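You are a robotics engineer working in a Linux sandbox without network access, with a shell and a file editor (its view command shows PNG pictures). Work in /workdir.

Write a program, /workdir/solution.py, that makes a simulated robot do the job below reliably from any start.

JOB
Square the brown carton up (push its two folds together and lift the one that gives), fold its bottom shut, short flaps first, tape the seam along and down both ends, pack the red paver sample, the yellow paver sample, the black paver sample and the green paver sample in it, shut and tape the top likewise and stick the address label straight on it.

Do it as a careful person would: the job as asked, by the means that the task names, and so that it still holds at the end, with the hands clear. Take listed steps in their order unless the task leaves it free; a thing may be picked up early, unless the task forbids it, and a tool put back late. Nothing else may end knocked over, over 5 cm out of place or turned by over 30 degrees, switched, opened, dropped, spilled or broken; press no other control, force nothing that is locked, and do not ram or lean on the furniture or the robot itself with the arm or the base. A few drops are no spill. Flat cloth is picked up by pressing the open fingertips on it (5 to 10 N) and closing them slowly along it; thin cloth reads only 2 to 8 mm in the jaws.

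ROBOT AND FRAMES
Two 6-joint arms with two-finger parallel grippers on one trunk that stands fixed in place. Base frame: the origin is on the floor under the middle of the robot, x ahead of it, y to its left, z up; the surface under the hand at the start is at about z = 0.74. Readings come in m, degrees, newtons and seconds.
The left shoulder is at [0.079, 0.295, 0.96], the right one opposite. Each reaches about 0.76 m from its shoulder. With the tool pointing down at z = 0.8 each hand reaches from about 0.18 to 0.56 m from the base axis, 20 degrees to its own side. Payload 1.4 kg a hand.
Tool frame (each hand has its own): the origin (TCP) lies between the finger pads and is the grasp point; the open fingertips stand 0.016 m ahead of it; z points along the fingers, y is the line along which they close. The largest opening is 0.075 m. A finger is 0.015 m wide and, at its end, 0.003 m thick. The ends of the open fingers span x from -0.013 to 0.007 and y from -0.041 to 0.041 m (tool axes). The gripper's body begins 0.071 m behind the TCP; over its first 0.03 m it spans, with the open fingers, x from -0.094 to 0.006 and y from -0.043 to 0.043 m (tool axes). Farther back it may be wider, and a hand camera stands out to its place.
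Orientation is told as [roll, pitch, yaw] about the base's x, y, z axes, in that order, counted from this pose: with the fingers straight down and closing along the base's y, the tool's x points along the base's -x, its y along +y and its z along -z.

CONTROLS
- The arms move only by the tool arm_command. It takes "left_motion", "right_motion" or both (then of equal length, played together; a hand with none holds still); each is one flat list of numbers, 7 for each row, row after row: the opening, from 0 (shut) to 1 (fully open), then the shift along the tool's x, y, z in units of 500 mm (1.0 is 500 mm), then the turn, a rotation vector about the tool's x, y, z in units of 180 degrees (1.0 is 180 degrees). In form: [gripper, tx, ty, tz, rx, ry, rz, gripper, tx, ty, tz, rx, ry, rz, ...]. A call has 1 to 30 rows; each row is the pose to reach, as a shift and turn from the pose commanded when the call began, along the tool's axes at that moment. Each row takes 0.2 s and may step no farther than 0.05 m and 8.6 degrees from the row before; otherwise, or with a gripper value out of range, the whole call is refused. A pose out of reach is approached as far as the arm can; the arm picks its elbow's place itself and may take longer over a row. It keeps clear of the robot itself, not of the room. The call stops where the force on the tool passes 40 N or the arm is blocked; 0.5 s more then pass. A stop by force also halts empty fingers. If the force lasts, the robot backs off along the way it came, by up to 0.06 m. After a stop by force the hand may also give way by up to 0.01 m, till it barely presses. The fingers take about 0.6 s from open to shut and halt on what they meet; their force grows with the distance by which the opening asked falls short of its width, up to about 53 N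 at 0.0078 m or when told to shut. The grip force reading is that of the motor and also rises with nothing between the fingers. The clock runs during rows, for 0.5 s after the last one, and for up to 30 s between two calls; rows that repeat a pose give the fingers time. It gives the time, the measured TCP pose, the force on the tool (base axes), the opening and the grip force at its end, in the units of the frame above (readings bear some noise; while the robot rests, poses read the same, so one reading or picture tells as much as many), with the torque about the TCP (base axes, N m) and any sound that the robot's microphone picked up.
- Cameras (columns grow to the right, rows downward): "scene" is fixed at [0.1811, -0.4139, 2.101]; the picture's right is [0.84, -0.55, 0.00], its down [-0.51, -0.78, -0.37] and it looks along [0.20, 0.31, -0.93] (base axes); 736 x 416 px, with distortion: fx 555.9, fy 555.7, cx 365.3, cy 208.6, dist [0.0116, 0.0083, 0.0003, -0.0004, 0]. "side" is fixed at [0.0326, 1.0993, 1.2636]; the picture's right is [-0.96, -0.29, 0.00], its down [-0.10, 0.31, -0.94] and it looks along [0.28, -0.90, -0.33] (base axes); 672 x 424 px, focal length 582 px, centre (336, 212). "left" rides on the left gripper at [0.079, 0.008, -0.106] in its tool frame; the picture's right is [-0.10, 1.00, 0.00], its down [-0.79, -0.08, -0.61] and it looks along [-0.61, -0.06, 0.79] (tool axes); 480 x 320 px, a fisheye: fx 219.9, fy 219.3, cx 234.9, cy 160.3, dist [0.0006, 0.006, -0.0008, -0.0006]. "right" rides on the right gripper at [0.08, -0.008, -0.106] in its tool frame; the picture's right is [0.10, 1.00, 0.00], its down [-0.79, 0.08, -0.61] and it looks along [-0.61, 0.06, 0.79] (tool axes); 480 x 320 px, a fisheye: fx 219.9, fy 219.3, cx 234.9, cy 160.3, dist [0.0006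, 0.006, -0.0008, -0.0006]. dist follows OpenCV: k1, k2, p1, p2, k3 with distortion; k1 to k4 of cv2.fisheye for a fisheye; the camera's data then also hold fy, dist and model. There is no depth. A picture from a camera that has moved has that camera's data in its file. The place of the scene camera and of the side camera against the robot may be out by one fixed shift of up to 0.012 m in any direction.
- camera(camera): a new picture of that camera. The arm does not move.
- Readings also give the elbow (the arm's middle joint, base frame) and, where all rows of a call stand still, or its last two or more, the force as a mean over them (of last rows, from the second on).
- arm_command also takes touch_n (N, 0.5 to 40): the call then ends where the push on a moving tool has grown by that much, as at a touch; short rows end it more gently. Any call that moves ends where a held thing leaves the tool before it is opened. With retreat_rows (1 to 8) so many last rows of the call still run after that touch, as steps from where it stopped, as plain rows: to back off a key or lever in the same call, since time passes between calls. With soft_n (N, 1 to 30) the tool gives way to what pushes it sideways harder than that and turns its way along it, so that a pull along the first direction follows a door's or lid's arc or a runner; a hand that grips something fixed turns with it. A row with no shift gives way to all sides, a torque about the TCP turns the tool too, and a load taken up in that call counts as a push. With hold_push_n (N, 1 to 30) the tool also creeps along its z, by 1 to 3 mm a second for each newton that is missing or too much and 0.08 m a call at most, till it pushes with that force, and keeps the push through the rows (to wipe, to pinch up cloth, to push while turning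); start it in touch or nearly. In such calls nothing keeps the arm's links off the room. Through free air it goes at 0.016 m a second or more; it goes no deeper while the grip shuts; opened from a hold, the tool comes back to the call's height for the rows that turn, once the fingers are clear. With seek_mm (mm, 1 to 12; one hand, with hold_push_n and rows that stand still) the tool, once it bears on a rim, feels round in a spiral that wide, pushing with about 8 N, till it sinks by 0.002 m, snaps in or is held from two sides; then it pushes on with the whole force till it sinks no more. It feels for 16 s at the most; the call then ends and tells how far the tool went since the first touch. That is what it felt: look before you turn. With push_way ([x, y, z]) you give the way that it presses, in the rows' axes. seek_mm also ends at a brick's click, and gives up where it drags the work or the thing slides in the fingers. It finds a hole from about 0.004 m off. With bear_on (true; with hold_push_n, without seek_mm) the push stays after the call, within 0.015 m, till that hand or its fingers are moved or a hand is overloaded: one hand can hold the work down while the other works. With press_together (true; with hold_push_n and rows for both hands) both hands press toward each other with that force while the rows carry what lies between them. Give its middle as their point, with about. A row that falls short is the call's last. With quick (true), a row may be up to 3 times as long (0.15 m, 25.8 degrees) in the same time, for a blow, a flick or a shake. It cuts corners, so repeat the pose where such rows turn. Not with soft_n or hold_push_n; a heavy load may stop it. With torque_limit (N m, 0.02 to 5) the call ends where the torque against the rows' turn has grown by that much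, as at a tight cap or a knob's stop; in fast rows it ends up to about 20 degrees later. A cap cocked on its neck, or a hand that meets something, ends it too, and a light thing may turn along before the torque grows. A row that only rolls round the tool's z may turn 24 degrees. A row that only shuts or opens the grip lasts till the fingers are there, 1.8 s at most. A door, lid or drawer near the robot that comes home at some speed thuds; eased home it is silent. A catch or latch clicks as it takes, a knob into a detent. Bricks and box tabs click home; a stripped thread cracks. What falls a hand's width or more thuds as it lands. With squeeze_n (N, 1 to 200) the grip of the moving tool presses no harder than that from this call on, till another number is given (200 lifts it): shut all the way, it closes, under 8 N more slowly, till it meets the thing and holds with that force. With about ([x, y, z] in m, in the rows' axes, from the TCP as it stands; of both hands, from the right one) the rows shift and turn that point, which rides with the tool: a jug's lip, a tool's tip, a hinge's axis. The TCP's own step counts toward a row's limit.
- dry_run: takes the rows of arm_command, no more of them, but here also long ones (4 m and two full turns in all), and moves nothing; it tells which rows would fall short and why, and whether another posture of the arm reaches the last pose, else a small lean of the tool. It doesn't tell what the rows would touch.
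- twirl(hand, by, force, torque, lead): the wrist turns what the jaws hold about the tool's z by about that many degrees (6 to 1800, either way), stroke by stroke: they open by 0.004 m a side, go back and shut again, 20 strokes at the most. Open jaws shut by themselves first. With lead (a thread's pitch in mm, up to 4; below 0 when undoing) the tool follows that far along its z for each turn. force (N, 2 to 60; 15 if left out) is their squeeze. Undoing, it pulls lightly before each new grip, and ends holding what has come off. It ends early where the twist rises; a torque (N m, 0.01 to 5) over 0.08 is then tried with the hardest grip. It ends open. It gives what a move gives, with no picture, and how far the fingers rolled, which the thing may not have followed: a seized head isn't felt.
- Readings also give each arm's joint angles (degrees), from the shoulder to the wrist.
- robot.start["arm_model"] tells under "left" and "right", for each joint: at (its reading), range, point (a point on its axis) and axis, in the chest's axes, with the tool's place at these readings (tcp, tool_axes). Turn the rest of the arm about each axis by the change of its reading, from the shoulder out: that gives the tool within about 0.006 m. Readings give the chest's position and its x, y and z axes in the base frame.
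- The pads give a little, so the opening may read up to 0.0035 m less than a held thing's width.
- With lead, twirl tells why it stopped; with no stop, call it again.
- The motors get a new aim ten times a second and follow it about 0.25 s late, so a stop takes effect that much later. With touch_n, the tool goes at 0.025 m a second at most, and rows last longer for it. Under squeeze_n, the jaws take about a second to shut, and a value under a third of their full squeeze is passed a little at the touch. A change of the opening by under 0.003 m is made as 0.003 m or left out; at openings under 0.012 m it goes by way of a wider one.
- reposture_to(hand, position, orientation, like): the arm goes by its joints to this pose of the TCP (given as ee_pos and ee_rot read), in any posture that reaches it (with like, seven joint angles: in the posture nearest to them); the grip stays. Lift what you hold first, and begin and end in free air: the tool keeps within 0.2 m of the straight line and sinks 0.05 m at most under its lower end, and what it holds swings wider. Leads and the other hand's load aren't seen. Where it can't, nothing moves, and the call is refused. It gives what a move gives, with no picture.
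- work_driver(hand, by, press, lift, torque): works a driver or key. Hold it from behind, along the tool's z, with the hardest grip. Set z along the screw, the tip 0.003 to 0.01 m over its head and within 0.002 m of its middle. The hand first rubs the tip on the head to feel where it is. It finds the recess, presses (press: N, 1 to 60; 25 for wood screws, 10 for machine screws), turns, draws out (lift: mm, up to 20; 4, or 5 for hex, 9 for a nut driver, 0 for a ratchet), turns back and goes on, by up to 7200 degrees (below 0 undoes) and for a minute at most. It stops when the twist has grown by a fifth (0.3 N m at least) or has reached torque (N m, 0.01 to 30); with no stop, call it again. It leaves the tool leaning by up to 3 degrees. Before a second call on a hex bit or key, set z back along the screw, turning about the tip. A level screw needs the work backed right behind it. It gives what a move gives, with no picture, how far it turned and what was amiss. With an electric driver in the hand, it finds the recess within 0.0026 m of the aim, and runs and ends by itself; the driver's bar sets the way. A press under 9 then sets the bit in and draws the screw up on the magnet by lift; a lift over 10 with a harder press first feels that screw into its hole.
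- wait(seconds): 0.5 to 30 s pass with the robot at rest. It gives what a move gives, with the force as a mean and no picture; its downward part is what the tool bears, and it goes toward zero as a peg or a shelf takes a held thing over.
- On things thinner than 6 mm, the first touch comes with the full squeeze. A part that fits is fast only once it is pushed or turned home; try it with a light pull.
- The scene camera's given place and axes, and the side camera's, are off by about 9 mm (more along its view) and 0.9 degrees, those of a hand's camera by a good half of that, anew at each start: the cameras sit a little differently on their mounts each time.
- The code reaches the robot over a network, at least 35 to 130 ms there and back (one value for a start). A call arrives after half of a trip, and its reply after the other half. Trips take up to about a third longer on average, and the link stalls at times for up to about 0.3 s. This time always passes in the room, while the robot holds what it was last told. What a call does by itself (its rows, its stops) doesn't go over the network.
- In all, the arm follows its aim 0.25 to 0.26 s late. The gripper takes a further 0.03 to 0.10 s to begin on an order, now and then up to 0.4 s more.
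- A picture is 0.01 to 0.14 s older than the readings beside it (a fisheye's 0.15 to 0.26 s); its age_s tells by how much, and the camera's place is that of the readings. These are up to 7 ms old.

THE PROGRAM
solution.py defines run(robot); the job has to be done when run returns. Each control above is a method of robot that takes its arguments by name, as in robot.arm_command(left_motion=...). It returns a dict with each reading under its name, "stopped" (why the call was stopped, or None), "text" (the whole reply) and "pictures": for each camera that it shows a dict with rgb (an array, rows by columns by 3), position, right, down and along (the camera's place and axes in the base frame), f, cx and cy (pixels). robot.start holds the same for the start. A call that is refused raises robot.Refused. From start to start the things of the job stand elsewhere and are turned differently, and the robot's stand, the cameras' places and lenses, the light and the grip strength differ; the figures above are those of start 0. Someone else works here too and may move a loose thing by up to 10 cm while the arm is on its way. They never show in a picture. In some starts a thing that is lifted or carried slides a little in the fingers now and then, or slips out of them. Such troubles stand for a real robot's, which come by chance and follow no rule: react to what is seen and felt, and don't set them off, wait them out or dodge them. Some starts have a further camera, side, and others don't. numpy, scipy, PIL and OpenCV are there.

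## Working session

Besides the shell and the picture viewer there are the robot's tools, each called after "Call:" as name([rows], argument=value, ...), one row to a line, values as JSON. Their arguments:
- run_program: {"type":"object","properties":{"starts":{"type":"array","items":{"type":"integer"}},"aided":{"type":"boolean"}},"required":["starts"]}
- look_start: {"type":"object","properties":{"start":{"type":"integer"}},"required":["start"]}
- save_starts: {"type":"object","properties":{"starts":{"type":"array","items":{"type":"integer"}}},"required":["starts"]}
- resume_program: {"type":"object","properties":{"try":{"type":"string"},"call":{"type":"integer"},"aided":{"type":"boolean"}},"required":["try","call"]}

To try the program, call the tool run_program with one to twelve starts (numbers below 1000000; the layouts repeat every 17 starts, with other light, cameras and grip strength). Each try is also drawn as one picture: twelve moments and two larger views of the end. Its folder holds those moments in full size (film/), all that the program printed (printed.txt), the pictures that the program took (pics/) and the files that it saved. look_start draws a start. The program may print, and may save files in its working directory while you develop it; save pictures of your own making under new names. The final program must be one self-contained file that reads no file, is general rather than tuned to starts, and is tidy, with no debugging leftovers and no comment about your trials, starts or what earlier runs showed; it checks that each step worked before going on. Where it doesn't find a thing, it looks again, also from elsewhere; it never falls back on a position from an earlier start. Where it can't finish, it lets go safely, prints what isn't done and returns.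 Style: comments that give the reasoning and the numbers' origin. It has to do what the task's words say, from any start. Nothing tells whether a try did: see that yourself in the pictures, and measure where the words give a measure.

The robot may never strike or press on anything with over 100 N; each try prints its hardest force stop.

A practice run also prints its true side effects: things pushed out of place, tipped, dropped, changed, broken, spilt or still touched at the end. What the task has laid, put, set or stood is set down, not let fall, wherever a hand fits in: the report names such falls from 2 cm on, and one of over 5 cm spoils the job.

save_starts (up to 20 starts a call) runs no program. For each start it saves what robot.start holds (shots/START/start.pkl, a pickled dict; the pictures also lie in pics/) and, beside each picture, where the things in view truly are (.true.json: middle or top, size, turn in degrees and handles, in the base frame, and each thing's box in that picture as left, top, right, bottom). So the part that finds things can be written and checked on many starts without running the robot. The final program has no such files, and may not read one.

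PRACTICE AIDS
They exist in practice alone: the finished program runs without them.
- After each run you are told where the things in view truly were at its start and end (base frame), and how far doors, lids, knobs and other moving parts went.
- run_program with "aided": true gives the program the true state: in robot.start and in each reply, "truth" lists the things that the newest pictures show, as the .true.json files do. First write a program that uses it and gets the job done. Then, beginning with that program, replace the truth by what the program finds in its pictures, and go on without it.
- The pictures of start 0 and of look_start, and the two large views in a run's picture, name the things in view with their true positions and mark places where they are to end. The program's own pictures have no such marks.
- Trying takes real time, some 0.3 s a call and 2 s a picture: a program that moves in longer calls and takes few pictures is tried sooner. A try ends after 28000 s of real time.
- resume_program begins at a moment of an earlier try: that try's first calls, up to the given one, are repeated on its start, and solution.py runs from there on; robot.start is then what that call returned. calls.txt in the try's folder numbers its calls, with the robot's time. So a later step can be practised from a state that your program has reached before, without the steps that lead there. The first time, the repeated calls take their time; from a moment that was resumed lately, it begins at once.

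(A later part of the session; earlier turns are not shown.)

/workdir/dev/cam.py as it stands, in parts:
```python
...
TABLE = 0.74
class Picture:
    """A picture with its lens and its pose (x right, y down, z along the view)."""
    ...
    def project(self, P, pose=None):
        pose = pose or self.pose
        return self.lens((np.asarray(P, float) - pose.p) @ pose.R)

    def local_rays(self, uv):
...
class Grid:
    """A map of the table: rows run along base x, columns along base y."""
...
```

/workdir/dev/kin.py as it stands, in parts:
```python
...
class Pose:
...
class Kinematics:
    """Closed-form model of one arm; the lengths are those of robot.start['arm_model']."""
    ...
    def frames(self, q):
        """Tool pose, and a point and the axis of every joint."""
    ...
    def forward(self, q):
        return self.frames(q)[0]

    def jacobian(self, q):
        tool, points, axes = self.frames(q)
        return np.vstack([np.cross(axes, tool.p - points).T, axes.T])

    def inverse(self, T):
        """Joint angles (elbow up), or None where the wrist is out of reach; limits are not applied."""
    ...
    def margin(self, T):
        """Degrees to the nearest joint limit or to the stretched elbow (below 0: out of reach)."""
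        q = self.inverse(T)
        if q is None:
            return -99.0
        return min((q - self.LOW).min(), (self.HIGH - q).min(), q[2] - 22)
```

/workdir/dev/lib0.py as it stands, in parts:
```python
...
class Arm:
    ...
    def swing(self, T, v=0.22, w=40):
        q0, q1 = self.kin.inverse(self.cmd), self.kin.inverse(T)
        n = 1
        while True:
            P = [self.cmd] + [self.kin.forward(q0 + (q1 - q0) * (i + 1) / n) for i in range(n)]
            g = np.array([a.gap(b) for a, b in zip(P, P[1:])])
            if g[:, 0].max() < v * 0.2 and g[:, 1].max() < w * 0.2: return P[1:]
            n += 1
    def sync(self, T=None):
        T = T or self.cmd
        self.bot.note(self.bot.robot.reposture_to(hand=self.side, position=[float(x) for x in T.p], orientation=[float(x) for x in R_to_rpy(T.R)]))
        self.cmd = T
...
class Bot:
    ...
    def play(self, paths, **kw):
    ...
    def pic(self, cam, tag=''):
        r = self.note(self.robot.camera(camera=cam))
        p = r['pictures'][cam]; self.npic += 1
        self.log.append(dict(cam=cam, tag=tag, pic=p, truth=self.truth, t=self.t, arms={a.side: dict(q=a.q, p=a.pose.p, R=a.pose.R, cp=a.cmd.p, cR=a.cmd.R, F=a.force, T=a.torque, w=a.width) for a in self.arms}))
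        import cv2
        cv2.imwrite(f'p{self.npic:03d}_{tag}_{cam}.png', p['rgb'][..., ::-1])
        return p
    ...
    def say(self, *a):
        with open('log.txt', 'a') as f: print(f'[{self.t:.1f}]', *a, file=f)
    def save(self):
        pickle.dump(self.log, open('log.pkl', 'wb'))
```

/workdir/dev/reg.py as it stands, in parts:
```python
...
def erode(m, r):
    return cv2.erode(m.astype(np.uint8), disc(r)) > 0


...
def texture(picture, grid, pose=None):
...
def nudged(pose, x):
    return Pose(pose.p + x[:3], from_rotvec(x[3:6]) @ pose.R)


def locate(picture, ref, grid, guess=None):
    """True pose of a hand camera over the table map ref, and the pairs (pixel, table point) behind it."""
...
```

View /workdir/v/a.png

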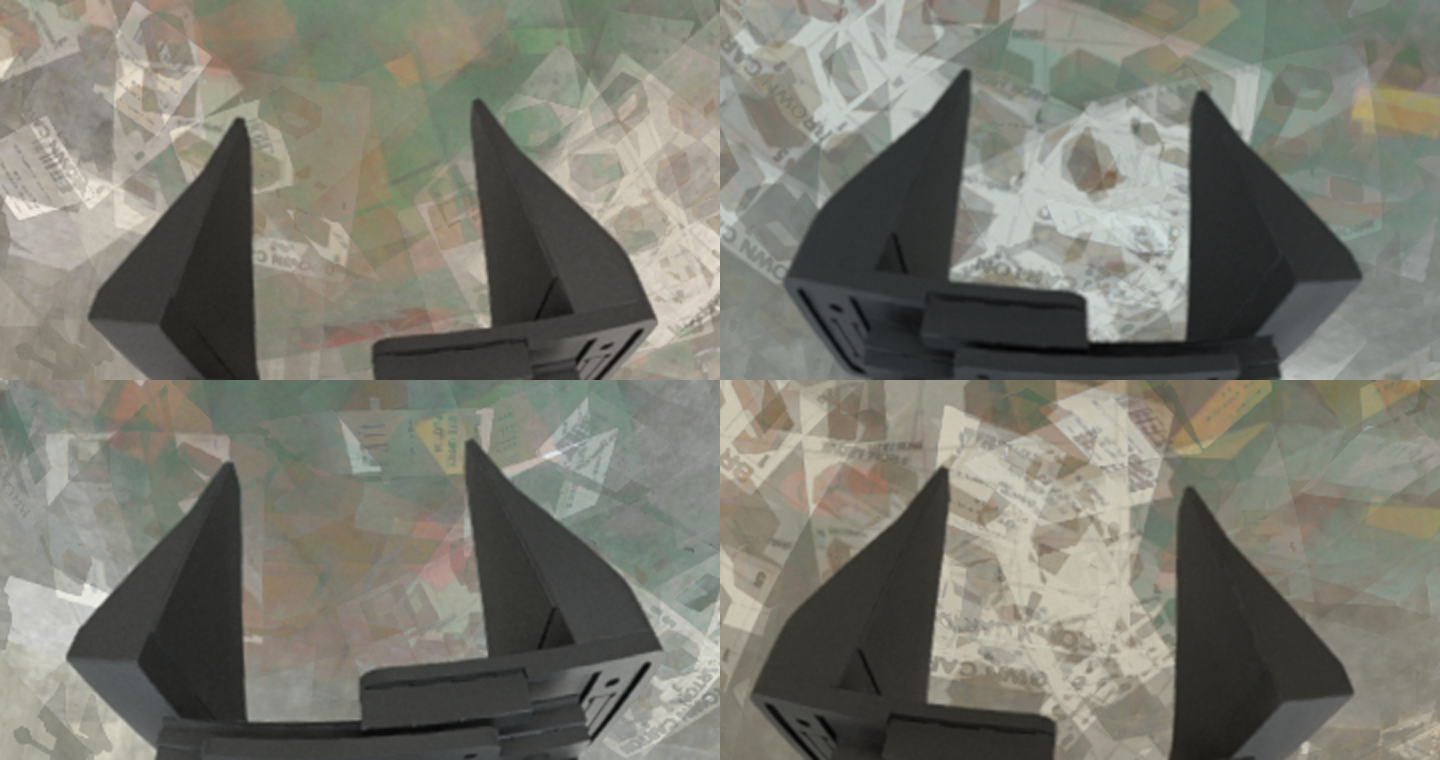

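```bash
cd /workdir/dev && cat > design.py <<'EOF'
import sys,pickle; sys.path.insert(0,'/workdir/dev')
from reg import *
np.set_printoptions(precision=2,suppress=True,linewidth=170)
log=pickle.load(open(f'/workdir/runs/004_start2/log.pkl','rb'))
rng=np.random.default_rng(0)
for side,ei,sy in (('left',2,1),('right',30,-1)):
    e=log[ei]; a=e['arms'][side]; p=Picture(e['pic']); M=Pose(a['p'],a['R']).inv()@p.pose; k=Kinematics(side)
    uv=np.array([(u,v) for u in range(70,420,30) for v in range(10,130,25)],float); rays=p.local_rays(uv)
    def cam(q,x): return k.forward(q+np.degrees(x[:6]))@nudged(M,x[6:12])
    def hit(T,r):
        d=r@T.R.T; return (T.p+d*((TABLE-T.p[2])/d[:,2])[:,None])[:,:2]
    C=[]
    while len(C)<500:
        T=Pose(rng.uniform([0.26,0.13,0.88],[0.52,0.45,1.02])*[1,sy,1],rot(Z,rng.uniform(-70,30)*sy)@rot(Y,rng.uniform(-40,25))@rot(X,rng.uniform(-40,40))@rot(Z,rng.uniform(-90,90))@DOWN)
        if k.margin(T)<6: continue
        q=np.round(k.inverse(T)); T=k.forward(q)
        pts=T@np.array([[0.1,0,-0.106],[-0.094,0.05,-0.07],[-0.094,-0.05,-0.07],[0,0.04,0.016],[0,-0.04,0.016],[-0.044,0,-0.17]])
        if pts[:,2].min()<0.865 or (pts[:,1]*sy).min()<0.07 or pts[:,0].max()>0.58 or pts[:,0].min()<0.22: continue
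        c=cam(q,np.zeros(12)); h=hit(c,rays); d=rays@c.R.T
        ok=(d[:,2]<-0.55)&(h[:,0]>0.31)&(h[:,0]<0.70)&(h[:,1]<0.36)&(h[:,1]>-0.68)
        if ok.sum()<26: continue
        J=np.array([(hit(cam(q,1e-5*np.eye(12)[i]),rays[ok])-h[ok]).ravel()/1e-5 for i in range(12)]).T
        G=np.array([np.tile([1,0],ok.sum()),np.tile([0,1],ok.sum()),np.c_[-h[ok,1],h[ok,0]-0.45].ravel(),(h[ok]-[0.45,0]).ravel()]).T
        J=np.c_[J,G]
        # each picture also carries its own pose noise
        N=np.array([(hit(nudged(c,1e-5*np.eye(6)[i]),rays[ok])-h[ok]).ravel()/1e-5 for i in range(6)]).T*np.r_[[0.0007]*3,[0.002]*3]
        W=np.linalg.inv(N@N.T+np.eye(len(N))*0.0015**2)
        C.append((q,J.T@W@J))
    sig=np.r_[[0.03]*6,[0.001]*3,[0.005]*3,0.005,0.005,0.01,0.005]
    tests=[k.inverse(Pose((x,y*sy,z),rot(Y,pt)@DOWN)) for x,y,z,pt in((0.4,0,0.78,0),(0.4,0.1,0.92,-30),(0.42,0.1,1.1,-90),(0.45,0.35,0.78,0),(0.45,0.1,0.82,-70))]
    JT=np.vstack([np.c_[k.jacobian(q)[:3],np.zeros((3,6)),[[1,0,0,0],[0,1,0,0],[0,0,0,0]]] for q in tests]+[np.c_[k.jacobian(q)[3:]*0.15,np.zeros((3,10))] for q in tests])
    cost=lambda H:np.trace(JT@np.linalg.solve(H,JT.T))
    S=[]
    for it in range(30):
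        if len(S)==9: S.pop(0)
        H=np.diag(1/sig**2)+sum((C[i][1] for i in S),0)
        S.append(min(range(len(C)),key=lambda i:cost(H+C[i][1]) if i not in S else 9))
    H=np.diag(1/sig**2)+sum(C[i][1] for i in S)
    print(side,np.sqrt(np.diag(JT@np.linalg.solve(H,JT.T)))*1000)
    Q=[C[i][0] for i in S]; cur=np.array([-75,5,90,70,90,0]); O=[]
    while Q:
        i=min(range(len(Q)),key=lambda i:np.abs((Q[i]-cur)*[1.5,1.5,1.5,1,1,1]).max()); cur=Q.pop(i); O.append([int(v) for v in cur])
    print(O)
    for q in O: print('   ',k.forward(q))
EOF
python3 design.py
```

```text
left [0.55 0.69 0.74 0.85 0.75 0.64 0.92 0.8  0.73 2.45 0.72 0.66 0.89 0.69 0.56 0.2  0.21 1.24 0.41 0.2  1.19 0.74 0.14 1.06 0.2  0.21 1.24 0.7  0.17 1.08]
[[-45, 12, 124, 49, 53, 52], [1, 39, 83, 58, 50, 63], [27, 22, 91, 42, 109, 26], [38, 5, 126, 21, 122, 37], [9, -11, 144, 18, 77, 111], [19, 42, 51, 81, 119, 41], [26, 12, 130, -9, 110, -83], [13, 34, 70, 73, 65, -105], [4, 44, 67, 78, 55, -88]]
    (0.3236 0.3829 0.9008 | -20.7 31.7 92.7)
    (0.4633 0.1560 0.9100 | -20.9 34.9 55.4)
    (0.4616 0.1357 0.9323 | 5.3 -30.6 1.8)
    (0.3713 0.1401 0.8888 | 6.9 -41.0 4.6)
    (0.3575 0.1745 0.9052 | -24.1 20.9 94.1)
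    (0.4901 0.2105 0.9676 | 18.8 -23.3 19.7)
    (0.4866 0.2009 0.9113 | 49.6 8.2 -96.4)
    (0.4854 0.1692 0.9361 | 10.0 -23.2 -120.7)
    (0.4701 0.2118 0.8858 | -12.3 -34.1 -85.4)
right [0.56 0.66 0.72 0.83 0.69 0.66 0.9  0.7  0.75 2.45 0.72 0.65 0.87 0.62 0.52 0.16 0.19 1.23 0.37 0.19 1.19 0.71 0.13 1.06 0.18 0.18 1.23 0.66 0.15 1.07]
[[-47, 17, 116, 41, 49, 42], [0, 7, 128, 36, 51, 86], [36, 19, 78, 82, 117, 49], [24, 25, 73, 62, 104, 33], [12, 33, 63, 71, 59, -37], [-20, 34, 81, 80, 75, -102], [0, 35, 70, 71, 60, -112], [41, 0, 136, 21, 124, -109], [20, 0, 141, -2, 95, -107]]
    (0.3631 -0.4325 0.9066 | 36.5 21.0 -79.8)
    (0.3523 -0.1612 0.9173 | 14.6 37.5 -77.8)
    (0.3553 -0.1422 1.0016 | -17.7 -20.7 -10.0)
    (0.4600 -0.1405 0.9853 | -0.3 -24.2 -11.4)
    (0.4687 -0.1488 0.9833 | 17.6 -28.8 48.1)
    (0.3990 -0.4218 0.8899 | 12.2 -17.4 78.1)
    (0.5167 -0.2522 0.9341 | -16.2 -25.9 116.8)
    (0.3853 -0.1861 0.9214 | -14.8 37.9 137.8)
    (0.4414 -0.2212 0.9017 | -39.0 14.8 119.9)
```

```bash
cd /workdir; cat > dev/calposes.py <<'EOF'
PARK = (-75, 5, 90, 70, 90, 0)
SURVEY = {'left': [[-45, 12, 124, 49, 53, 52], [1, 39, 83, 58, 50, 63], [9, -11, 144, 18, 77, 111], [38, 5, 126, 21, 122, 37], [27, 22, 91, 42, 109, 26], [19, 42, 51, 81, 119, 41], [26, 12, 130, -9, 110, -83], [13, 34, 70, 73, 65, -105], [4, 44, 67, 78, 55, -88]],
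 'right': [[-47, 17, 116, 41, 49, 42], [0, 7, 128, 36, 51, 86], [36, 19, 78, 82, 117, 49], [24, 25, 73, 62, 104, 33], [12, 33, 63, 71, 59, -37], [41, 0, 136, 21, 124, -109], [20, 0, 141, -2, 95, -107], [0, 35, 70, 71, 60, -112], [-20, 34, 81, 80, 75, -102]]}
EOF
python3 - <<'EOF'
import sys; sys.path.insert(0,'dev')
from kin import *; from calposes import *
H=np.array([[0.1,0,-0.106],[-0.094,0.05,-0.07],[-0.094,-0.05,-0.07],[0,0.04,0.016],[0,-0.04,0.016],[-0.044,0,-0.17]])
for s in SURVEY:
    k=Kinematics(s); Q=np.array([PARK]+SURVEY[s]+[PARK],float)
    for a,b in zip(Q,Q[1:]):
        P=np.vstack([k.forward(a+(b-a)*t)@H for t in np.linspace(0,1,12)]); print(s,P[:,2].min().round(3),np.abs(P[:,1]).min().round(3),P[:,0].max().round(3),P[:,0].min().round(3))
EOF
cat > solution.py <<'EOF'
import sys
sys.path.insert(0, '/workdir/dev')
from lib0 import *
from calposes import *
def run(robot):
    t0 = time.time()
    b = Bot(robot)
    park = {a: a.kin.forward(PARK) for a in b.arms}
    b.play({a: a.swing(park[a]) for a in b.arms})
    for a in b.arms: a.sync()
    b.pic('scene', 'clean')
    for i in range(9):
        b.play({a: (lambda p: p + p[-1:] * 2)(a.swing(a.kin.forward(SURVEY[a.side][i]))) for a in b.arms})
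        for a in b.arms: b.pic(a.side, str(i))
    b.play({a: a.swing(park[a]) for a in b.arms})
    b.pic('scene', 'clean2')
    b.save(); b.say('real', time.time() - t0)
EOF
```

```text
left 0.876 0.348 0.367 0.103
left 0.876 0.131 0.552 0.247
left 0.876 0.11 0.552 0.276
left 0.853 0.076 0.414 0.228
left 0.873 0.076 0.511 0.228
left 0.915 0.081 0.576 0.322
left 0.869 0.09 0.576 0.351
left 0.866 0.087 0.552 0.351
left 0.866 0.102 0.538 0.401
left 0.866 0.172 0.548 0.103
right 0.872 0.382 0.405 0.103
right 0.872 0.149 0.429 0.28
right 0.892 0.076 0.453 0.234
right 0.97 0.086 0.526 0.234
right 0.956 0.086 0.558 0.327
right 0.893 0.061 0.558 0.256
right 0.865 0.081 0.475 0.256
right 0.865 0.126 0.554 0.311
right 0.867 0.195 0.554 0.358
right 0.867 0.35 0.476 0.103
```

Call:
run_program(starts=[0,1,3,7,9,12,13,16], aided=true)

```text
start 0: the program ran to its end; ended at 40 s after 33 calls; force stops 0; side effects: none; picture: runs/005_start0/film.png
truly, at the start (base frame, m): brown carton middle [0.521, -0.101, 0.742], turned -109.0 degrees; paver sample middle [0.324, 0.241, 0.757], turned -135.0 degrees; brown carton inside top [0.481, -0.087, 0.818], turned -109.0 degrees; paver sample middle [0.338, -0.013, 0.757], turned 6.0 degrees; paver sample middle [0.487, 0.12, 0.757], turned -85.0 degrees; paver sample middle [0.443, 0.233, 0.757], turned 75.0 degrees; address label middle [0.58, 0.12, 0.815], turned -90.0 degrees; brown carton back bottom flap middle [0.392, -0.215, 0.751], turned to 0.0 degrees (shut 90.0, open 0.0); brown carton front bottom flap middle [0.439, -0.073, 0.742], turned to 0.0 degrees (shut 90.0, open 0.0); brown carton right bottom flap middle [0.384, -0.25, 0.744], turned to -0.0 degrees (shut 90.0, open 0.0); brown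 carton left bottom flap middle [0.454, -0.041, 0.748], turned to 0.0 degrees (shut 90.0, open 0.0); brown carton back wall middle [0.473, -0.243, 0.751], turned to 178.0 degrees (shut 90.0, open 0.0); brown carton left wall middle [0.532, -0.068, 0.748], turned to 2.0 degrees (shut 90.0, open 0.0); brown carton back top flap middle [0.555, -0.27, 0.751], turned to 0.0 degrees (shut 90.0, open 0.0); label feeder middle [0.606, 0.12, 0.777], turned -90.0 degrees; brown carton front top flap middle [0.603, -0.128, 0.742], turned to 0.0 degrees (shut 90.0, open 0.0)
truly, at the end (base frame, m): brown carton middle [0.521, -0.101, 0.742], turned -109.0 degrees; paver sample middle [0.324, 0.241, 0.757], turned -135.0 degrees; brown carton inside top [0.481, -0.087, 0.818], turned -109.0 degrees; paver sample middle [0.338, -0.013, 0.757], turned 6.0 degrees; paver sample middle [0.487, 0.12, 0.757], turned -85.0 degrees; paver sample middle [0.443, 0.233, 0.757], turned 75.0 degrees; address label middle [0.58, 0.12, 0.815], turned -90.0 degrees; red tape gun middle [0.484, -0.526, 0.769], turned 10.0 degrees
truly, parts that move: brown carton back bottom flap turns from 90 (shut) to 0 (open) degrees: 0 at the start, 0 to 0 on the way, 0 at the end; brown carton front bottom flap turns from 90 (shut) to 0 (open) degrees: 0 at the start, 0 to 0 on the way, 0 at the end; brown carton right bottom flap turns from 90 (shut) to 0 (open) degrees: -0 at the start, -0 to -0 on the way, -0 at the end; brown carton left bottom flap turns from 90 (shut) to 0 (open) degrees: 0 at the start, 0 to 0 on the way, 0 at the end; brown carton back wall turns from 90 (shut) to 0 (open) degrees: 178 at the start, 178 to 178 on the way, 178 at the end; brown carton left wall turns from 90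 (shut) to 0 (open) degrees: 2 at the start, 2 to 2 on the way, 2 at the end; brown carton back top flap turns from 90 (shut) to 0 (open) degrees: 0 at the start, 0 to 0 on the way, 0 at the end; brown carton front top flap turns from 90 (shut) to 0 (open) degrees: 0 at the start, 0 to 0 on the way, 0 at the end

start 1: the program ran to its end; ended at 41 s after 33 calls; force stops 0; side effects: none; picture: runs/005_start1/film.png
truly, at the start (base frame, m): brown carton middle [0.46, -0.175, 0.742], turned -90.0 degrees; paver sample middle [0.415, 0.079, 0.757], turned 72.0 degrees; brown carton inside top [0.418, -0.175, 0.818], turned -90.0 degrees; paver sample middle [0.339, 0.185, 0.757], turned -156.0 degrees; paver sample middle [0.434, 0.185, 0.757], turned 142.0 degrees; paver sample middle [0.539, 0.182, 0.757], turned -102.0 degrees; address label middle [0.58, 0.07, 0.815], turned -90.0 degrees; brown carton left bottom flap middle [0.378, -0.14, 0.748], turned to 0.0 degrees (shut 90.0, open 0.0); brown carton front bottom flap middle [0.374, -0.175, 0.742], turned to 0.0 degrees (shut 90.0, open 0.0); brown carton left wall middle [0.46, -0.14, 0.748], turned to 2.0 degrees (shut 90.0, open 0.0); brown carton back bottom flap middle [0.374, -0.325, 0.751], turned to 0.0 degrees (shut 90.0, open 0.0); brown carton left top flap middle [0.542, -0.14, 0.748], turned to 0.0 degrees (shut 90.0, open 0.0); brown carton front top flap middle [0.546, -0.175, 0.742], turned to 0.0 degrees (shut 90.0, open 0.0); brown carton back wall middle [0.46, -0.325, 0.751], turned to 178.0 degrees (shut 90.0, open 0.0); brown carton right bottom flap middle [0.378, -0.36, 0.744], turned to -0.0 degrees (shut 90.0, open 0.0); brown carton right wall middle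 [0.46, -0.36, 0.744], turned to 2.0 degrees (shut 90.0, open 0.0)
truly, at the end (base frame, m): brown carton middle [0.46, -0.175, 0.742], turned -90.0 degrees; paver sample middle [0.415, 0.079, 0.757], turned 72.0 degrees; brown carton inside top [0.418, -0.175, 0.818], turned -90.0 degrees; paver sample middle [0.339, 0.185, 0.757], turned -156.0 degrees; paver sample middle [0.434, 0.185, 0.757], turned 142.0 degrees; paver sample middle [0.539, 0.182, 0.757], turned -102.0 degrees; address label middle [0.58, 0.07, 0.815], turned -90.0 degrees; brown carton right bottom flap middle [0.378, -0.36, 0.744], turned to -0.0 degrees (shut 90.0, open 0.0); red tape gun middle [0.484, -0.576, 0.769], turned 10.0 degrees; brown carton back bottom flap middle [0.374, -0.325, 0.751], turned to 0.0 degrees (shut 90.0, open 0.0)
truly, parts that move: brown carton left bottom flap turns from 90 (shut) to 0 (open) degrees: 0 at the start, 0 to 0 on the way, 0 at the end; brown carton front bottom flap turns from 90 (shut) to 0 (open) degrees: 0 at the start, 0 to 0 on the way, 0 at the end; brown carton left wall turns from 90 (shut) to 0 (open) degrees: 2 at the start, 2 to 2 on the way, 2 at the end; brown carton back bottom flap turns from 90 (shut) to 0 (open) degrees: 0 at the start, 0 to 0 on the way, 0 at the end; brown carton left top flap turns from 90 (shut) to 0 (open) degrees: 0 at the start, 0 to 0 on the way, 0 at the end; brown carton front top flap turns from 90 (shut) to 0 (open) degrees: 0 at the start, 0 to 0 on the way, 0 at the end; brown carton back wall turns from 90 (shut) to 0 (open) degrees: 178 at the start, 178 to 178 on the way, 178 at the end; brown carton right bottom flap turns from 90 (shut) to 0 (open) degrees: -0 at the start, -0 to -0 on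 the way, -0 at the end

start 3: the program ran to its end; ended at 40 s after 33 calls; force stops 0; side effects: none; picture: runs/005_start3/film.png
truly, at the start (base frame, m): brown carton middle [0.377, -0.113, 0.742], turned -6.0 degrees; paver sample middle [0.397, 0.194, 0.757], turned -162.0 degrees; brown carton inside top [0.373, -0.155, 0.818], turned -6.0 degrees; paver sample middle [0.285, 0.099, 0.757], turned -66.0 degrees; paver sample middle [0.301, 0.272, 0.757], turned 157.0 degrees; paver sample middle [0.383, 0.074, 0.757], turned 174.0 degrees; address label middle [0.532, 0.138, 0.815], turned -114.0 degrees; brown carton left wall middle [0.342, -0.109, 0.748], turned to 2.0 degrees (shut 90.0, open 0.0); brown carton left bottom flap middle [0.334, -0.191, 0.748], turned to 0.0 degrees (shut 90.0, open 0.0); brown carton left top flap middle [0.351, -0.027, 0.748], turned to 0.0 degrees (shut 90.0, open 0.0); brown carton front bottom flap middle [0.369, -0.199, 0.742], turned to 0.0 degrees (shut 90.0, open 0.0); brown carton front top flap middle [0.386, -0.027, 0.742], turned to 0.0 degrees (shut 90.0, open 0.0); label feeder middle [0.556, 0.127, 0.777], turned -114.0 degrees; brown carton back wall middle [0.527, -0.128, 0.751], turned to 178.0 degrees (shut 90.0, open 0.0); brown carton back bottom flap middle [0.518, -0.214, 0.751], turned to 0.0 degrees (shut 90.0, open 0.0); brown carton back top flap middle [0.535, -0.042, 0.751], turned to 0.0 degrees (shut 90.0, open 0.0)
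truly, at the end (base frame, m): brown carton middle [0.377, -0.113, 0.742], turned -6.0 degrees; paver sample middle [0.397, 0.194, 0.757], turned -162.0 degrees; brown carton inside top [0.373, -0.155, 0.818], turned -6.0 degrees; paver sample middle [0.285, 0.099, 0.757], turned -66.0 degrees; paver sample middle [0.301, 0.272, 0.757], turned 157.0 degrees; paver sample middle [0.383, 0.074, 0.757], turned 174.0 degrees; address label middle [0.532, 0.138, 0.815], turned -114.0 degrees; red tape gun middle [0.433, -0.499, 0.769], turned 14.0 degrees
truly, parts that move: brown carton left wall turns from 90 (shut) to 0 (open) degrees: 2 at the start, 2 to 2 on the way, 2 at the end; brown carton left bottom flap turns from 90 (shut) to 0 (open) degrees: 0 at the start, 0 to 0 on the way, 0 at the end; brown carton left top flap turns from 90 (shut) to 0 (open) degrees: 0 at the start, 0 to 0 on the way, 0 at the end; brown carton front bottom flap turns from 90 (shut) to 0 (open) degrees: 0 at the start, 0 to 0 on the way, 0 at the end; brown carton front top flap turns from 90 (shut) to 0 (open) degrees: 0 at the start, 0 to 0 on the way, 0 at the end; brown carton back wall turns from 90 (shut) to 0 (open) degrees: 178 at the start, 178 to 178 on the way, 178 at the end; brown carton back bottom flap turns from 90 (shut) to 0 (open) degrees: 0 at the start, 0 to 0 on the way, 0 at the end; brown carton back top flap turns from 90 (shut) to 0 (open) degrees: 0 at the start, 0 to 0 on the way, 0 at the end

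start 7: the program ran to its end; ended at 42 s after 33 calls; force stops 0; side effects: none; picture: runs/005_start7/film.png
truly, at the start (base frame, m): brown carton middle [0.341, -0.108, 0.742], turned -78.0 degrees; paver sample middle [0.312, 0.133, 0.757], turned -97.0 degrees; brown carton inside top [0.299, -0.116, 0.818], turned -78.0 degrees; paver sample middle [0.291, 0.273, 0.757], turned -113.0 degrees; paver sample middle [0.411, 0.092, 0.757], turned -107.0 degrees; paver sample middle [0.382, 0.259, 0.757], turned 12.0 degrees; address label middle [0.549, 0.183, 0.815], turned -55.0 degrees; brown carton left bottom flap middle [0.253, -0.09, 0.748], turned to 0.0 degrees (shut 90.0, open 0.0); brown carton left wall middle [0.333, -0.073, 0.748], turned to 2.0 degrees (shut 90.0, open 0.0); brown carton front bottom flap middle [0.256, -0.125, 0.742], turned to 0.0 degrees (shut 90.0, open 0.0); brown carton left top flap middle [0.414, -0.056, 0.748], turned to 0.0 degrees (shut 90.0, open 0.0); brown carton front top flap middle [0.425, -0.09, 0.742], turned to 0.0 degrees (shut 90.0, open 0.0); label feeder middle [0.57, 0.198, 0.777], turned -55.0 degrees; brown carton back bottom flap middle [0.287, -0.272, 0.751], turned to 0.0 degrees (shut 90.0, open 0.0); brown carton back wall middle [0.371, -0.254, 0.751], turned to 178.0 degrees (shut 90.0, open 0.0); brown carton right bottom flap middle [0.298, -0.306, 0.744], turned to -0.0 degrees (shut 90.0, open 0.0)
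truly, at the end (base frame, m): brown carton middle [0.341, -0.108, 0.742], turned -78.0 degrees; paver sample middle [0.312, 0.133, 0.757], turned -97.0 degrees; brown carton inside top [0.299, -0.116, 0.818], turned -78.0 degrees; paver sample middle [0.291, 0.273, 0.757], turned -113.0 degrees; paver sample middle [0.411, 0.092, 0.757], turned -107.0 degrees; paver sample middle [0.382, 0.259, 0.757], turned 12.0 degrees; address label middle [0.549, 0.183, 0.815], turned -55.0 degrees; brown carton right bottom flap middle [0.298, -0.306, 0.744], turned to -0.0 degrees (shut 90.0, open 0.0)
truly, parts that move: brown carton left bottom flap turns from 90 (shut) to 0 (open) degrees: 0 at the start, 0 to 0 on the way, 0 at the end; brown carton left wall turns from 90 (shut) to 0 (open) degrees: 2 at the start, 2 to 2 on the way, 2 at the end; brown carton front bottom flap turns from 90 (shut) to 0 (open) degrees: 0 at the start, 0 to 0 on the way, 0 at the end; brown carton left top flap turns from 90 (shut) to 0 (open) degrees: 0 at the start, 0 to 0 on the way, 0 at the end; brown carton front top flap turns from 90 (shut) to 0 (open) degrees: 0 at the start, 0 to 0 on the way, 0 at the end; brown carton back bottom flap turns from 90 (shut) to 0 (open) degrees: 0 at the start, 0 to 0 on the way, 0 at the end; brown carton back wall turns from 90 (shut) to 0 (open) degrees: 178 at the start, 178 to 178 on the way, 178 at the end; brown carton right bottom flap turns from 90 (shut) to 0 (open) degrees: -0 at the start, -0 to -0 on the way, -0 at the end

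start 9: the program ran to its end; ended at 42 s after 33 calls; force stops 0; side effects: none; picture: runs/005_start9/film.png
truly, at the start (base frame, m): brown carton middle [0.41, -0.025, 0.742], turned -90.0 degrees; paver sample middle [0.312, 0.151, 0.757], turned -53.0 degrees; brown carton inside top [0.368, -0.025, 0.818], turned -90.0 degrees; paver sample middle [0.493, 0.338, 0.757], turned -121.0 degrees; paver sample middle [0.422, 0.204, 0.757], turned -15.0 degrees; paver sample middle [0.299, 0.344, 0.757], turned 126.0 degrees; address label middle [0.53, 0.22, 0.815], turned -90.0 degrees; brown carton left bottom flap middle [0.328, 0.01, 0.748], turned to 0.0 degrees (shut 90.0, open 0.0); brown carton front bottom flap middle [0.324, -0.025, 0.742], turned to 0.0 degrees (shut 90.0, open 0.0); brown carton back bottom flap middle [0.324, -0.175, 0.751], turned to 0.0 degrees (shut 90.0, open 0.0); brown carton left wall middle [0.41, 0.01, 0.748], turned to 2.0 degrees (shut 90.0, open 0.0); brown carton back wall middle [0.41, -0.175, 0.751], turned to 178.0 degrees (shut 90.0, open 0.0); brown carton left top flap middle [0.492, 0.01, 0.748], turned to 0.0 degrees (shut 90.0, open 0.0); brown carton front top flap middle [0.496, -0.025, 0.742], turned to 0.0 degrees (shut 90.0, open 0.0); label feeder middle [0.556, 0.22, 0.777], turned -90.0 degrees; brown carton back top flap middle [0.496, -0.175, 0.751], turned to 0.0 degrees (shut 90.0, open 0.0)
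truly, at the end (base frame, m): brown carton middle [0.41, -0.025, 0.742], turned -90.0 degrees; paver sample middle [0.312, 0.151, 0.757], turned -53.0 degrees; brown carton inside top [0.368, -0.025, 0.818], turned -90.0 degrees; paver sample middle [0.493, 0.338, 0.757], turned -121.0 degrees; paver sample middle [0.422, 0.204, 0.757], turned -15.0 degrees; paver sample middle [0.299, 0.344, 0.757], turned 126.0 degrees; address label middle [0.53, 0.22, 0.815], turned -90.0 degrees; red tape gun middle [0.434, -0.426, 0.769], turned 10.0 degrees
truly, parts that move: brown carton left bottom flap turns from 90 (shut) to 0 (open) degrees: 0 at the start, 0 to 0 on the way, 0 at the end; brown carton front bottom flap turns from 90 (shut) to 0 (open) degrees: 0 at the start, 0 to 0 on the way, 0 at the end; brown carton back bottom flap turns from 90 (shut) to 0 (open) degrees: 0 at the start, 0 to 0 on the way, 0 at the end; brown carton left wall turns from 90 (shut) to 0 (open) degrees: 2 at the start, 2 to 2 on the way, 2 at the end; brown carton back wall turns from 90 (shut) to 0 (open) degrees: 178 at the start, 178 to 178 on the way, 178 at the end; brown carton left top flap turns from 90 (shut) to 0 (open) degrees: 0 at the start, 0 to 0 on the way, 0 at the end; brown carton front top flap turns from 90 (shut) to 0 (open) degrees: 0 at the start, 0 to 0 on the way, 0 at the end; brown carton back top flap turns from 90 (shut) to 0 (open) degrees: 0 at the start, 0 to 0 on the way, 0 at the end

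start 12: the program ran to its end; ended at 40 s after 33 calls; force stops 0; side effects: none; picture: runs/005_start12/film.png
truly, at the start (base frame, m): brown carton middle [0.51, -0.075, 0.742], turned -90.0 degrees; paver sample middle [0.38, 0.082, 0.757], turned 131.0 degrees; brown carton inside top [0.468, -0.075, 0.818], turned -90.0 degrees; paver sample middle [0.362, 0.248, 0.757], turned 7.0 degrees; paver sample middle [0.477, 0.109, 0.757], turned 24.0 degrees; paver sample middle [0.483, 0.239, 0.757], turned 40.0 degrees; address label middle [0.63, 0.17, 0.815], turned -90.0 degrees; brown carton front bottom flap middle [0.424, -0.075, 0.742], turned to 0.0 degrees (shut 90.0, open 0.0); brown carton left bottom flap middle [0.428, -0.04, 0.748], turned to 0.0 degrees (shut 90.0, open 0.0); brown carton back bottom flap middle [0.424, -0.225, 0.751], turned to 0.0 degrees (shut 90.0, open 0.0); brown carton left wall middle [0.51, -0.04, 0.748], turned to 2.0 degrees (shut 90.0, open 0.0); brown carton right bottom flap middle [0.428, -0.26, 0.744], turned to -0.0 degrees (shut 90.0, open 0.0); brown carton back wall middle [0.51, -0.225, 0.751], turned to 178.0 degrees (shut 90.0, open 0.0); brown carton right wall middle [0.51, -0.26, 0.744], turned to 2.0 degrees (shut 90.0, open 0.0); brown carton left top flap middle [0.592, -0.04, 0.748], turned to 0.0 degrees (shut 90.0, open 0.0); brown carton front top flap middle [0.596, -0.075, 0.742], turned to 0.0 degrees (shut 90.0, open 0.0)
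truly, at the end (base frame, m): brown carton middle [0.51, -0.075, 0.742], turned -90.0 degrees; paver sample middle [0.38, 0.082, 0.757], turned 131.0 degrees; brown carton inside top [0.468, -0.075, 0.818], turned -90.0 degrees; paver sample middle [0.362, 0.248, 0.757], turned 7.0 degrees; paver sample middle [0.477, 0.109, 0.757], turned 24.0 degrees; paver sample middle [0.483, 0.239, 0.757], turned 40.0 degrees; address label middle [0.63, 0.17, 0.815], turned -90.0 degrees
truly, parts that move: brown carton front bottom flap turns from 90 (shut) to 0 (open) degrees: 0 at the start, 0 to 0 on the way, 0 at the end; brown carton left bottom flap turns from 90 (shut) to 0 (open) degrees: 0 at the start, 0 to 0 on the way, 0 at the end; brown carton back bottom flap turns from 90 (shut) to 0 (open) degrees: 0 at the start, 0 to 0 on the way, 0 at the end; brown carton left wall turns from 90 (shut) to 0 (open) degrees: 2 at the start, 2 to 2 on the way, 2 at the end; brown carton right bottom flap turns from 90 (shut) to 0 (open) degrees: -0 at the start, -0 to -0 on the way, -0 at the end; brown carton back wall turns from 90 (shut) to 0 (open) degrees: 178 at the start, 178 to 178 on the way, 178 at the end; brown carton right wall turns from 90 (shut) to 0 (open) degrees: 2 at the start, 2 to 2 on the way, 2 at the end; brown carton left top flap turns from 90 (shut) to 0 (open) degrees: 0 at the start, 0 to 0 on the way, 0 at the end

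start 13: the program ran to its end; ended at 40 s after 33 calls; force stops 0; side effects: none; picture: runs/005_start13/film.png
truly, at the start (base frame, m): brown carton middle [0.4, -0.084, 0.742], turned -106.0 degrees; paver sample middle [0.291, 0.103, 0.757], turned -2.0 degrees; brown carton inside top [0.36, -0.072, 0.818], turned -106.0 degrees; paver sample middle [0.284, 0.258, 0.757], turned 114.0 degrees; paver sample middle [0.39, 0.111, 0.757], turned 134.0 degrees; paver sample middle [0.392, 0.269, 0.757], turned 55.0 degrees; address label middle [0.599, 0.132, 0.815], turned -91.0 degrees; brown carton left bottom flap middle [0.331, -0.027, 0.748], turned to 0.0 degrees (shut 90.0, open 0.0); brown carton front bottom flap middle [0.317, -0.059, 0.742], turned to 0.0 degrees (shut 90.0, open 0.0); brown carton left wall middle [0.41, -0.05, 0.748], turned to 2.0 degrees (shut 90.0, open 0.0); brown carton back bottom flap middle [0.275, -0.203, 0.751], turned to 0.0 degrees (shut 90.0, open 0.0); brown carton right bottom flap middle [0.269, -0.238, 0.744], turned to -0.0 degrees (shut 90.0, open 0.0); brown carton back wall middle [0.358, -0.228, 0.751], turned to 178.0 degrees (shut 90.0, open 0.0); brown carton left top flap middle [0.489, -0.074, 0.748], turned to 0.0 degrees (shut 90.0, open 0.0); brown carton front top flap middle [0.483, -0.108, 0.742], turned to 0.0 degrees (shut 90.0, open 0.0); brown carton right wall middle [0.347, -0.262, 0.744], turned to 2.0 degrees (shut 90.0, open 0.0)
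truly, at the end (base frame, m): brown carton middle [0.4, -0.084, 0.742], turned -106.0 degrees; paver sample middle [0.291, 0.103, 0.757], turned -2.0 degrees; brown carton inside top [0.36, -0.072, 0.818], turned -106.0 degrees; paver sample middle [0.284, 0.258, 0.757], turned 114.0 degrees; paver sample middle [0.39, 0.111, 0.757], turned 134.0 degrees; paver sample middle [0.392, 0.269, 0.757], turned 55.0 degrees; address label middle [0.599, 0.132, 0.815], turned -91.0 degrees; red tape gun middle [0.469, -0.502, 0.769], turned 17.0 degrees
truly, parts that move: brown carton left bottom flap turns from 90 (shut) to 0 (open) degrees: 0 at the start, 0 to 0 on the way, 0 at the end; brown carton front bottom flap turns from 90 (shut) to 0 (open) degrees: 0 at the start, 0 to 0 on the way, 0 at the end; brown carton left wall turns from 90 (shut) to 0 (open) degrees: 2 at the start, 2 to 2 on the way, 2 at the end; brown carton back bottom flap turns from 90 (shut) to 0 (open) degrees: 0 at the start, 0 to 0 on the way, 0 at the end; brown carton right bottom flap turns from 90 (shut) to 0 (open) degrees: -0 at the start, -0 to -0 on the way, -0 at the end; brown carton back wall turns from 90 (shut) to 0 (open) degrees: 178 at the start, 178 to 178 on the way, 178 at the end; brown carton left top flap turns from 90 (shut) to 0 (open) degrees: 0 at the start, 0 to 0 on the way, 0 at the end; brown carton front top flap turns from 90 (shut) to 0 (open) degrees: 0 at the start, 0 to 0 on the way, 0 at the end

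start 16: the program ran to its end; ended at 41 s after 33 calls; force stops 0; side effects: none; picture: runs/005_start16/film.png
truly, at the start (base frame, m): paver sample middle [0.301, -0.005, 0.757], turned -38.0 degrees; brown carton inside top [0.452, -0.169, 0.818], turned -121.0 degrees; paver sample middle [0.319, 0.214, 0.757], turned 101.0 degrees; paver sample middle [0.422, 0.014, 0.757], turned 20.0 degrees; paver sample middle [0.412, 0.211, 0.757], turned 171.0 degrees; address label middle [0.563, 0.047, 0.815], turned -116.0 degrees; brown carton front bottom flap middle [0.414, -0.146, 0.742], turned to 0.0 degrees (shut 90.0, open 0.0); brown carton left bottom flap middle [0.435, -0.118, 0.748], turned to 0.0 degrees (shut 90.0, open 0.0); brown carton back bottom flap middle [0.337, -0.275, 0.751], turned to 0.0 degrees (shut 90.0, open 0.0); brown carton left wall middle [0.506, -0.16, 0.748], turned to 2.0 degrees (shut 90.0, open 0.0); brown carton right bottom flap middle [0.322, -0.307, 0.744], turned to -0.0 degrees (shut 90.0, open 0.0); brown carton back wall middle [0.411, -0.319, 0.751], turned to 178.0 degrees (shut 90.0, open 0.0); brown carton right wall middle [0.393, -0.35, 0.744], turned to 2.0 degrees (shut 90.0, open 0.0); brown carton left top flap middle [0.577, -0.203, 0.748], turned to 0.0 degrees (shut 90.0, open 0.0); brown carton front top flap middle [0.562, -0.235, 0.742], turned to 0.0 degrees (shut 90.0, open 0.0); label feeder middle [0.587, 0.036, 0.777], turned -116.0 degrees
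truly, at the end (base frame, m): paver sample middle [0.301, -0.005, 0.757], turned -38.0 degrees; brown carton inside top [0.452, -0.169, 0.818], turned -121.0 degrees; paver sample middle [0.319, 0.214, 0.757], turned 101.0 degrees; paver sample middle [0.422, 0.014, 0.757], turned 20.0 degrees; paver sample middle [0.412, 0.211, 0.757], turned 171.0 degrees; address label middle [0.563, 0.047, 0.815], turned -116.0 degrees; brown carton right bottom flap middle [0.322, -0.307, 0.744], turned to -0.0 degrees (shut 90.0, open 0.0); brown carton right wall middle [0.393, -0.35, 0.744], turned to 2.0 degrees (shut 90.0, open 0.0); red tape gun middle [0.493, -0.516, 0.769], turned 30.0 degrees
truly, parts that move: brown carton front bottom flap turns from 90 (shut) to 0 (open) degrees: 0 at the start, 0 to 0 on the way, 0 at the end; brown carton left bottom flap turns from 90 (shut) to 0 (open) degrees: 0 at the start, 0 to 0 on the way, 0 at the end; brown carton back bottom flap turns from 90 (shut) to 0 (open) degrees: 0 at the start, 0 to 0 on the way, 0 at the end; brown carton left wall turns from 90 (shut) to 0 (open) degrees: 2 at the start, 2 to 2 on the way, 2 at the end; brown carton right bottom flap turns from 90 (shut) to 0 (open) degrees: -0 at the start, -0 to -0 on the way, -0 at the end; brown carton back wall turns from 90 (shut) to 0 (open) degrees: 178 at the start, 178 to 178 on the way, 178 at the end; brown carton right wall turns from 90 (shut) to 0 (open) degrees: 2 at the start, 2 to 2 on the way, 2 at the end; brown carton left top flap turns from 90 (shut) to 0 (open) degrees: 0 at the start, 0 to 0 on the way, 0 at the end
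```

```bash
cd /workdir/dev && cat > calib.py <<'EOF'
from reg import *

# Links as point masses (kg), for the weight that bends each joint.
def gravity_torque(kin, q, load=0.0, load_at=(0, 0, 0)):
    T, P, A = kin.frames(q)
    masses = ((1, 1.2, (P[1] + P[2]) / 2), (2, 0.9, (P[2] + P[3]) / 2), (3, 0.45, (P[3] + P[4]) / 2),
              (4, 0.4, P[4]), (5, 0.7, T @ vec(-0.044, 0, -0.09)), (5, load, T @ vec(*load_at)))
    tau = np.zeros(6)
    for j, m, c in masses:
        d = c - P[:j + 1]
        tau[:j + 1] += 9.81 * m * (A[:j + 1, 1] * d[:, 0] - A[:j + 1, 0] * d[:, 1])
    return tau

FLEX = vec(0, 0.1, 0.1, 0.3, 0.3, 0.3)
PLAY = vec(0.22, 0.08, 0.04, 0.03, 0.08, 0.08)


def finger_marks(pictures):
    """Pixels of the two fingertips and the fingers' two outer corners; the hand stays put in its own pictures."""
    g = np.percentile(np.array([p.rgb.max(-1) for p in pictures], np.float32), 85, axis=0)
    g = cv2.resize(g.astype(np.float32), None, fx=4, fy=4, interpolation=cv2.INTER_CUBIC)
    dark, light = np.median(g[1080:1200, 760:1160]), np.median(g[200:400, 500:1400])
    n, lab = cv2.connectedComponents((g < 0.55 * dark + 0.45 * light).astype(np.uint8))
    hand = lab == np.bincount(lab[1080:1200, 760:1160].ravel(), minlength=n)[1:].argmax() + 1
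    v, u = np.nonzero(hand[:1100])
    marks = []
    for side, dv, du in ((-1, 1, 0), (1, 1, 0), (-1, 0, 1), (1, 0, 1)):
        half = (u - 940) * side > 0
        s = (-dv * v + du * side * u)[half]
        top = s > s.max() - 4
        marks.append((u[half][top].mean(), v[half][top].mean()))
    return (np.array(marks) + 0.5) / 4 - 0.5, hand[2::4, 2::4]
EOF
cat > an_c.py <<'EOF'
import sys,pickle,time,glob; sys.path.insert(0,'/workdir/dev')
from calib import *
np.set_printoptions(precision=1,suppress=True,linewidth=160)
D={}; out=[]
for f in sorted(glob.glob('/workdir/runs/005_start*/log.pkl')):
  run=int(f.split('start')[1].split('/')[0]); log=pickle.load(open(f,'rb'))
  g=Grid(); sc=Picture(log[0]['pic']); ref,mask=texture(sc,g); obs=[]; ns=[]
  for e in log[1:-1]:
    p=Picture(e['pic']); r=locate(p,ref,g)
    ns.append(0 if r is None else len(r[1]))
    if r is None or len(r[1])<25: continue
    T,uv,P,n,err=r
    a=e['arms'][e['cam']]; k=Kinematics(e['cam']); read=Pose(a['p'],a['R']); q=k.inverse(read); s=np.random.default_rng(0).permutation(len(uv))[:60]
    obs.append(dict(i=int(e['cam']=='right'),k=k,q=q,qc=k.inverse(Pose(a['cp'],a['cR'])),M=read.inv()@p.pose,rays=p.local_rays(uv[s]),sr=sc.local_rays(sc.project(P[s])),g=gravity_torque(k,q),T=T))
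  marks=[]
  for cam in('left','right'):
    ps=[Picture(e['pic']) for e in log if e['cam']==cam]; m,hand=finger_marks(ps); marks.append((m,ps[0].local_rays(m)))
    im=ps[3].rgb[...,::-1].copy(); im[hand^erode(hand,1)]=(0,255,255)
    for u in m: cv2.circle(im,tuple(np.round(u).astype(int)),3,(0,0,255),1)
    out.append(im[90:300,70:410])
  print(run,ns); D[run]=(sc,obs,marks,log[0]['truth']+log[-1]['truth'])
pickle.dump(D,open('/workdir/v/cal.pkl','wb'))
cv2.imwrite('/workdir/v/a.png',np.vstack([np.hstack(out[i:i+4]) for i in range(0,16,4)]))
EOF
time python3 an_c.py
```

```text
0 [117, 85, 163, 131, 169, 177, 29, 159, 86, 114, 146, 183, 114, 93, 60, 56, 40, 96]
1 [111, 93, 175, 210, 131, 187, 44, 187, 117, 178, 130, 175, 149, 123, 117, 99, 37, 59]
12 [142, 0, 119, 141, 140, 120, 14, 163, 91, 7, 205, 167, 96, 32, 74, 8, 30, 41]
13 [164, 167, 183, 150, 113, 207, 32, 197, 152, 136, 193, 245, 89, 129, 93, 103, 54, 101]
16 [127, 134, 165, 179, 168, 175, 46, 181, 127, 125, 114, 211, 143, 88, 112, 60, 75, 75]
3 [183, 233, 144, 115, 146, 190, 36, 124, 85, 48, 136, 283, 97, 123, 67, 91, 22, 170]
7 [131, 83, 193, 144, 120, 173, 24, 186, 132, 129, 119, 181, 86, 140, 96, 97, 29, 58]
9 [144, 64, 213, 145, 122, 146, 13, 166, 101, 129, 170, 140, 92, 89, 98, 76, 25, 60]
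real	1m42.255s
user	1m38.155s
sys	0m2.590s
```

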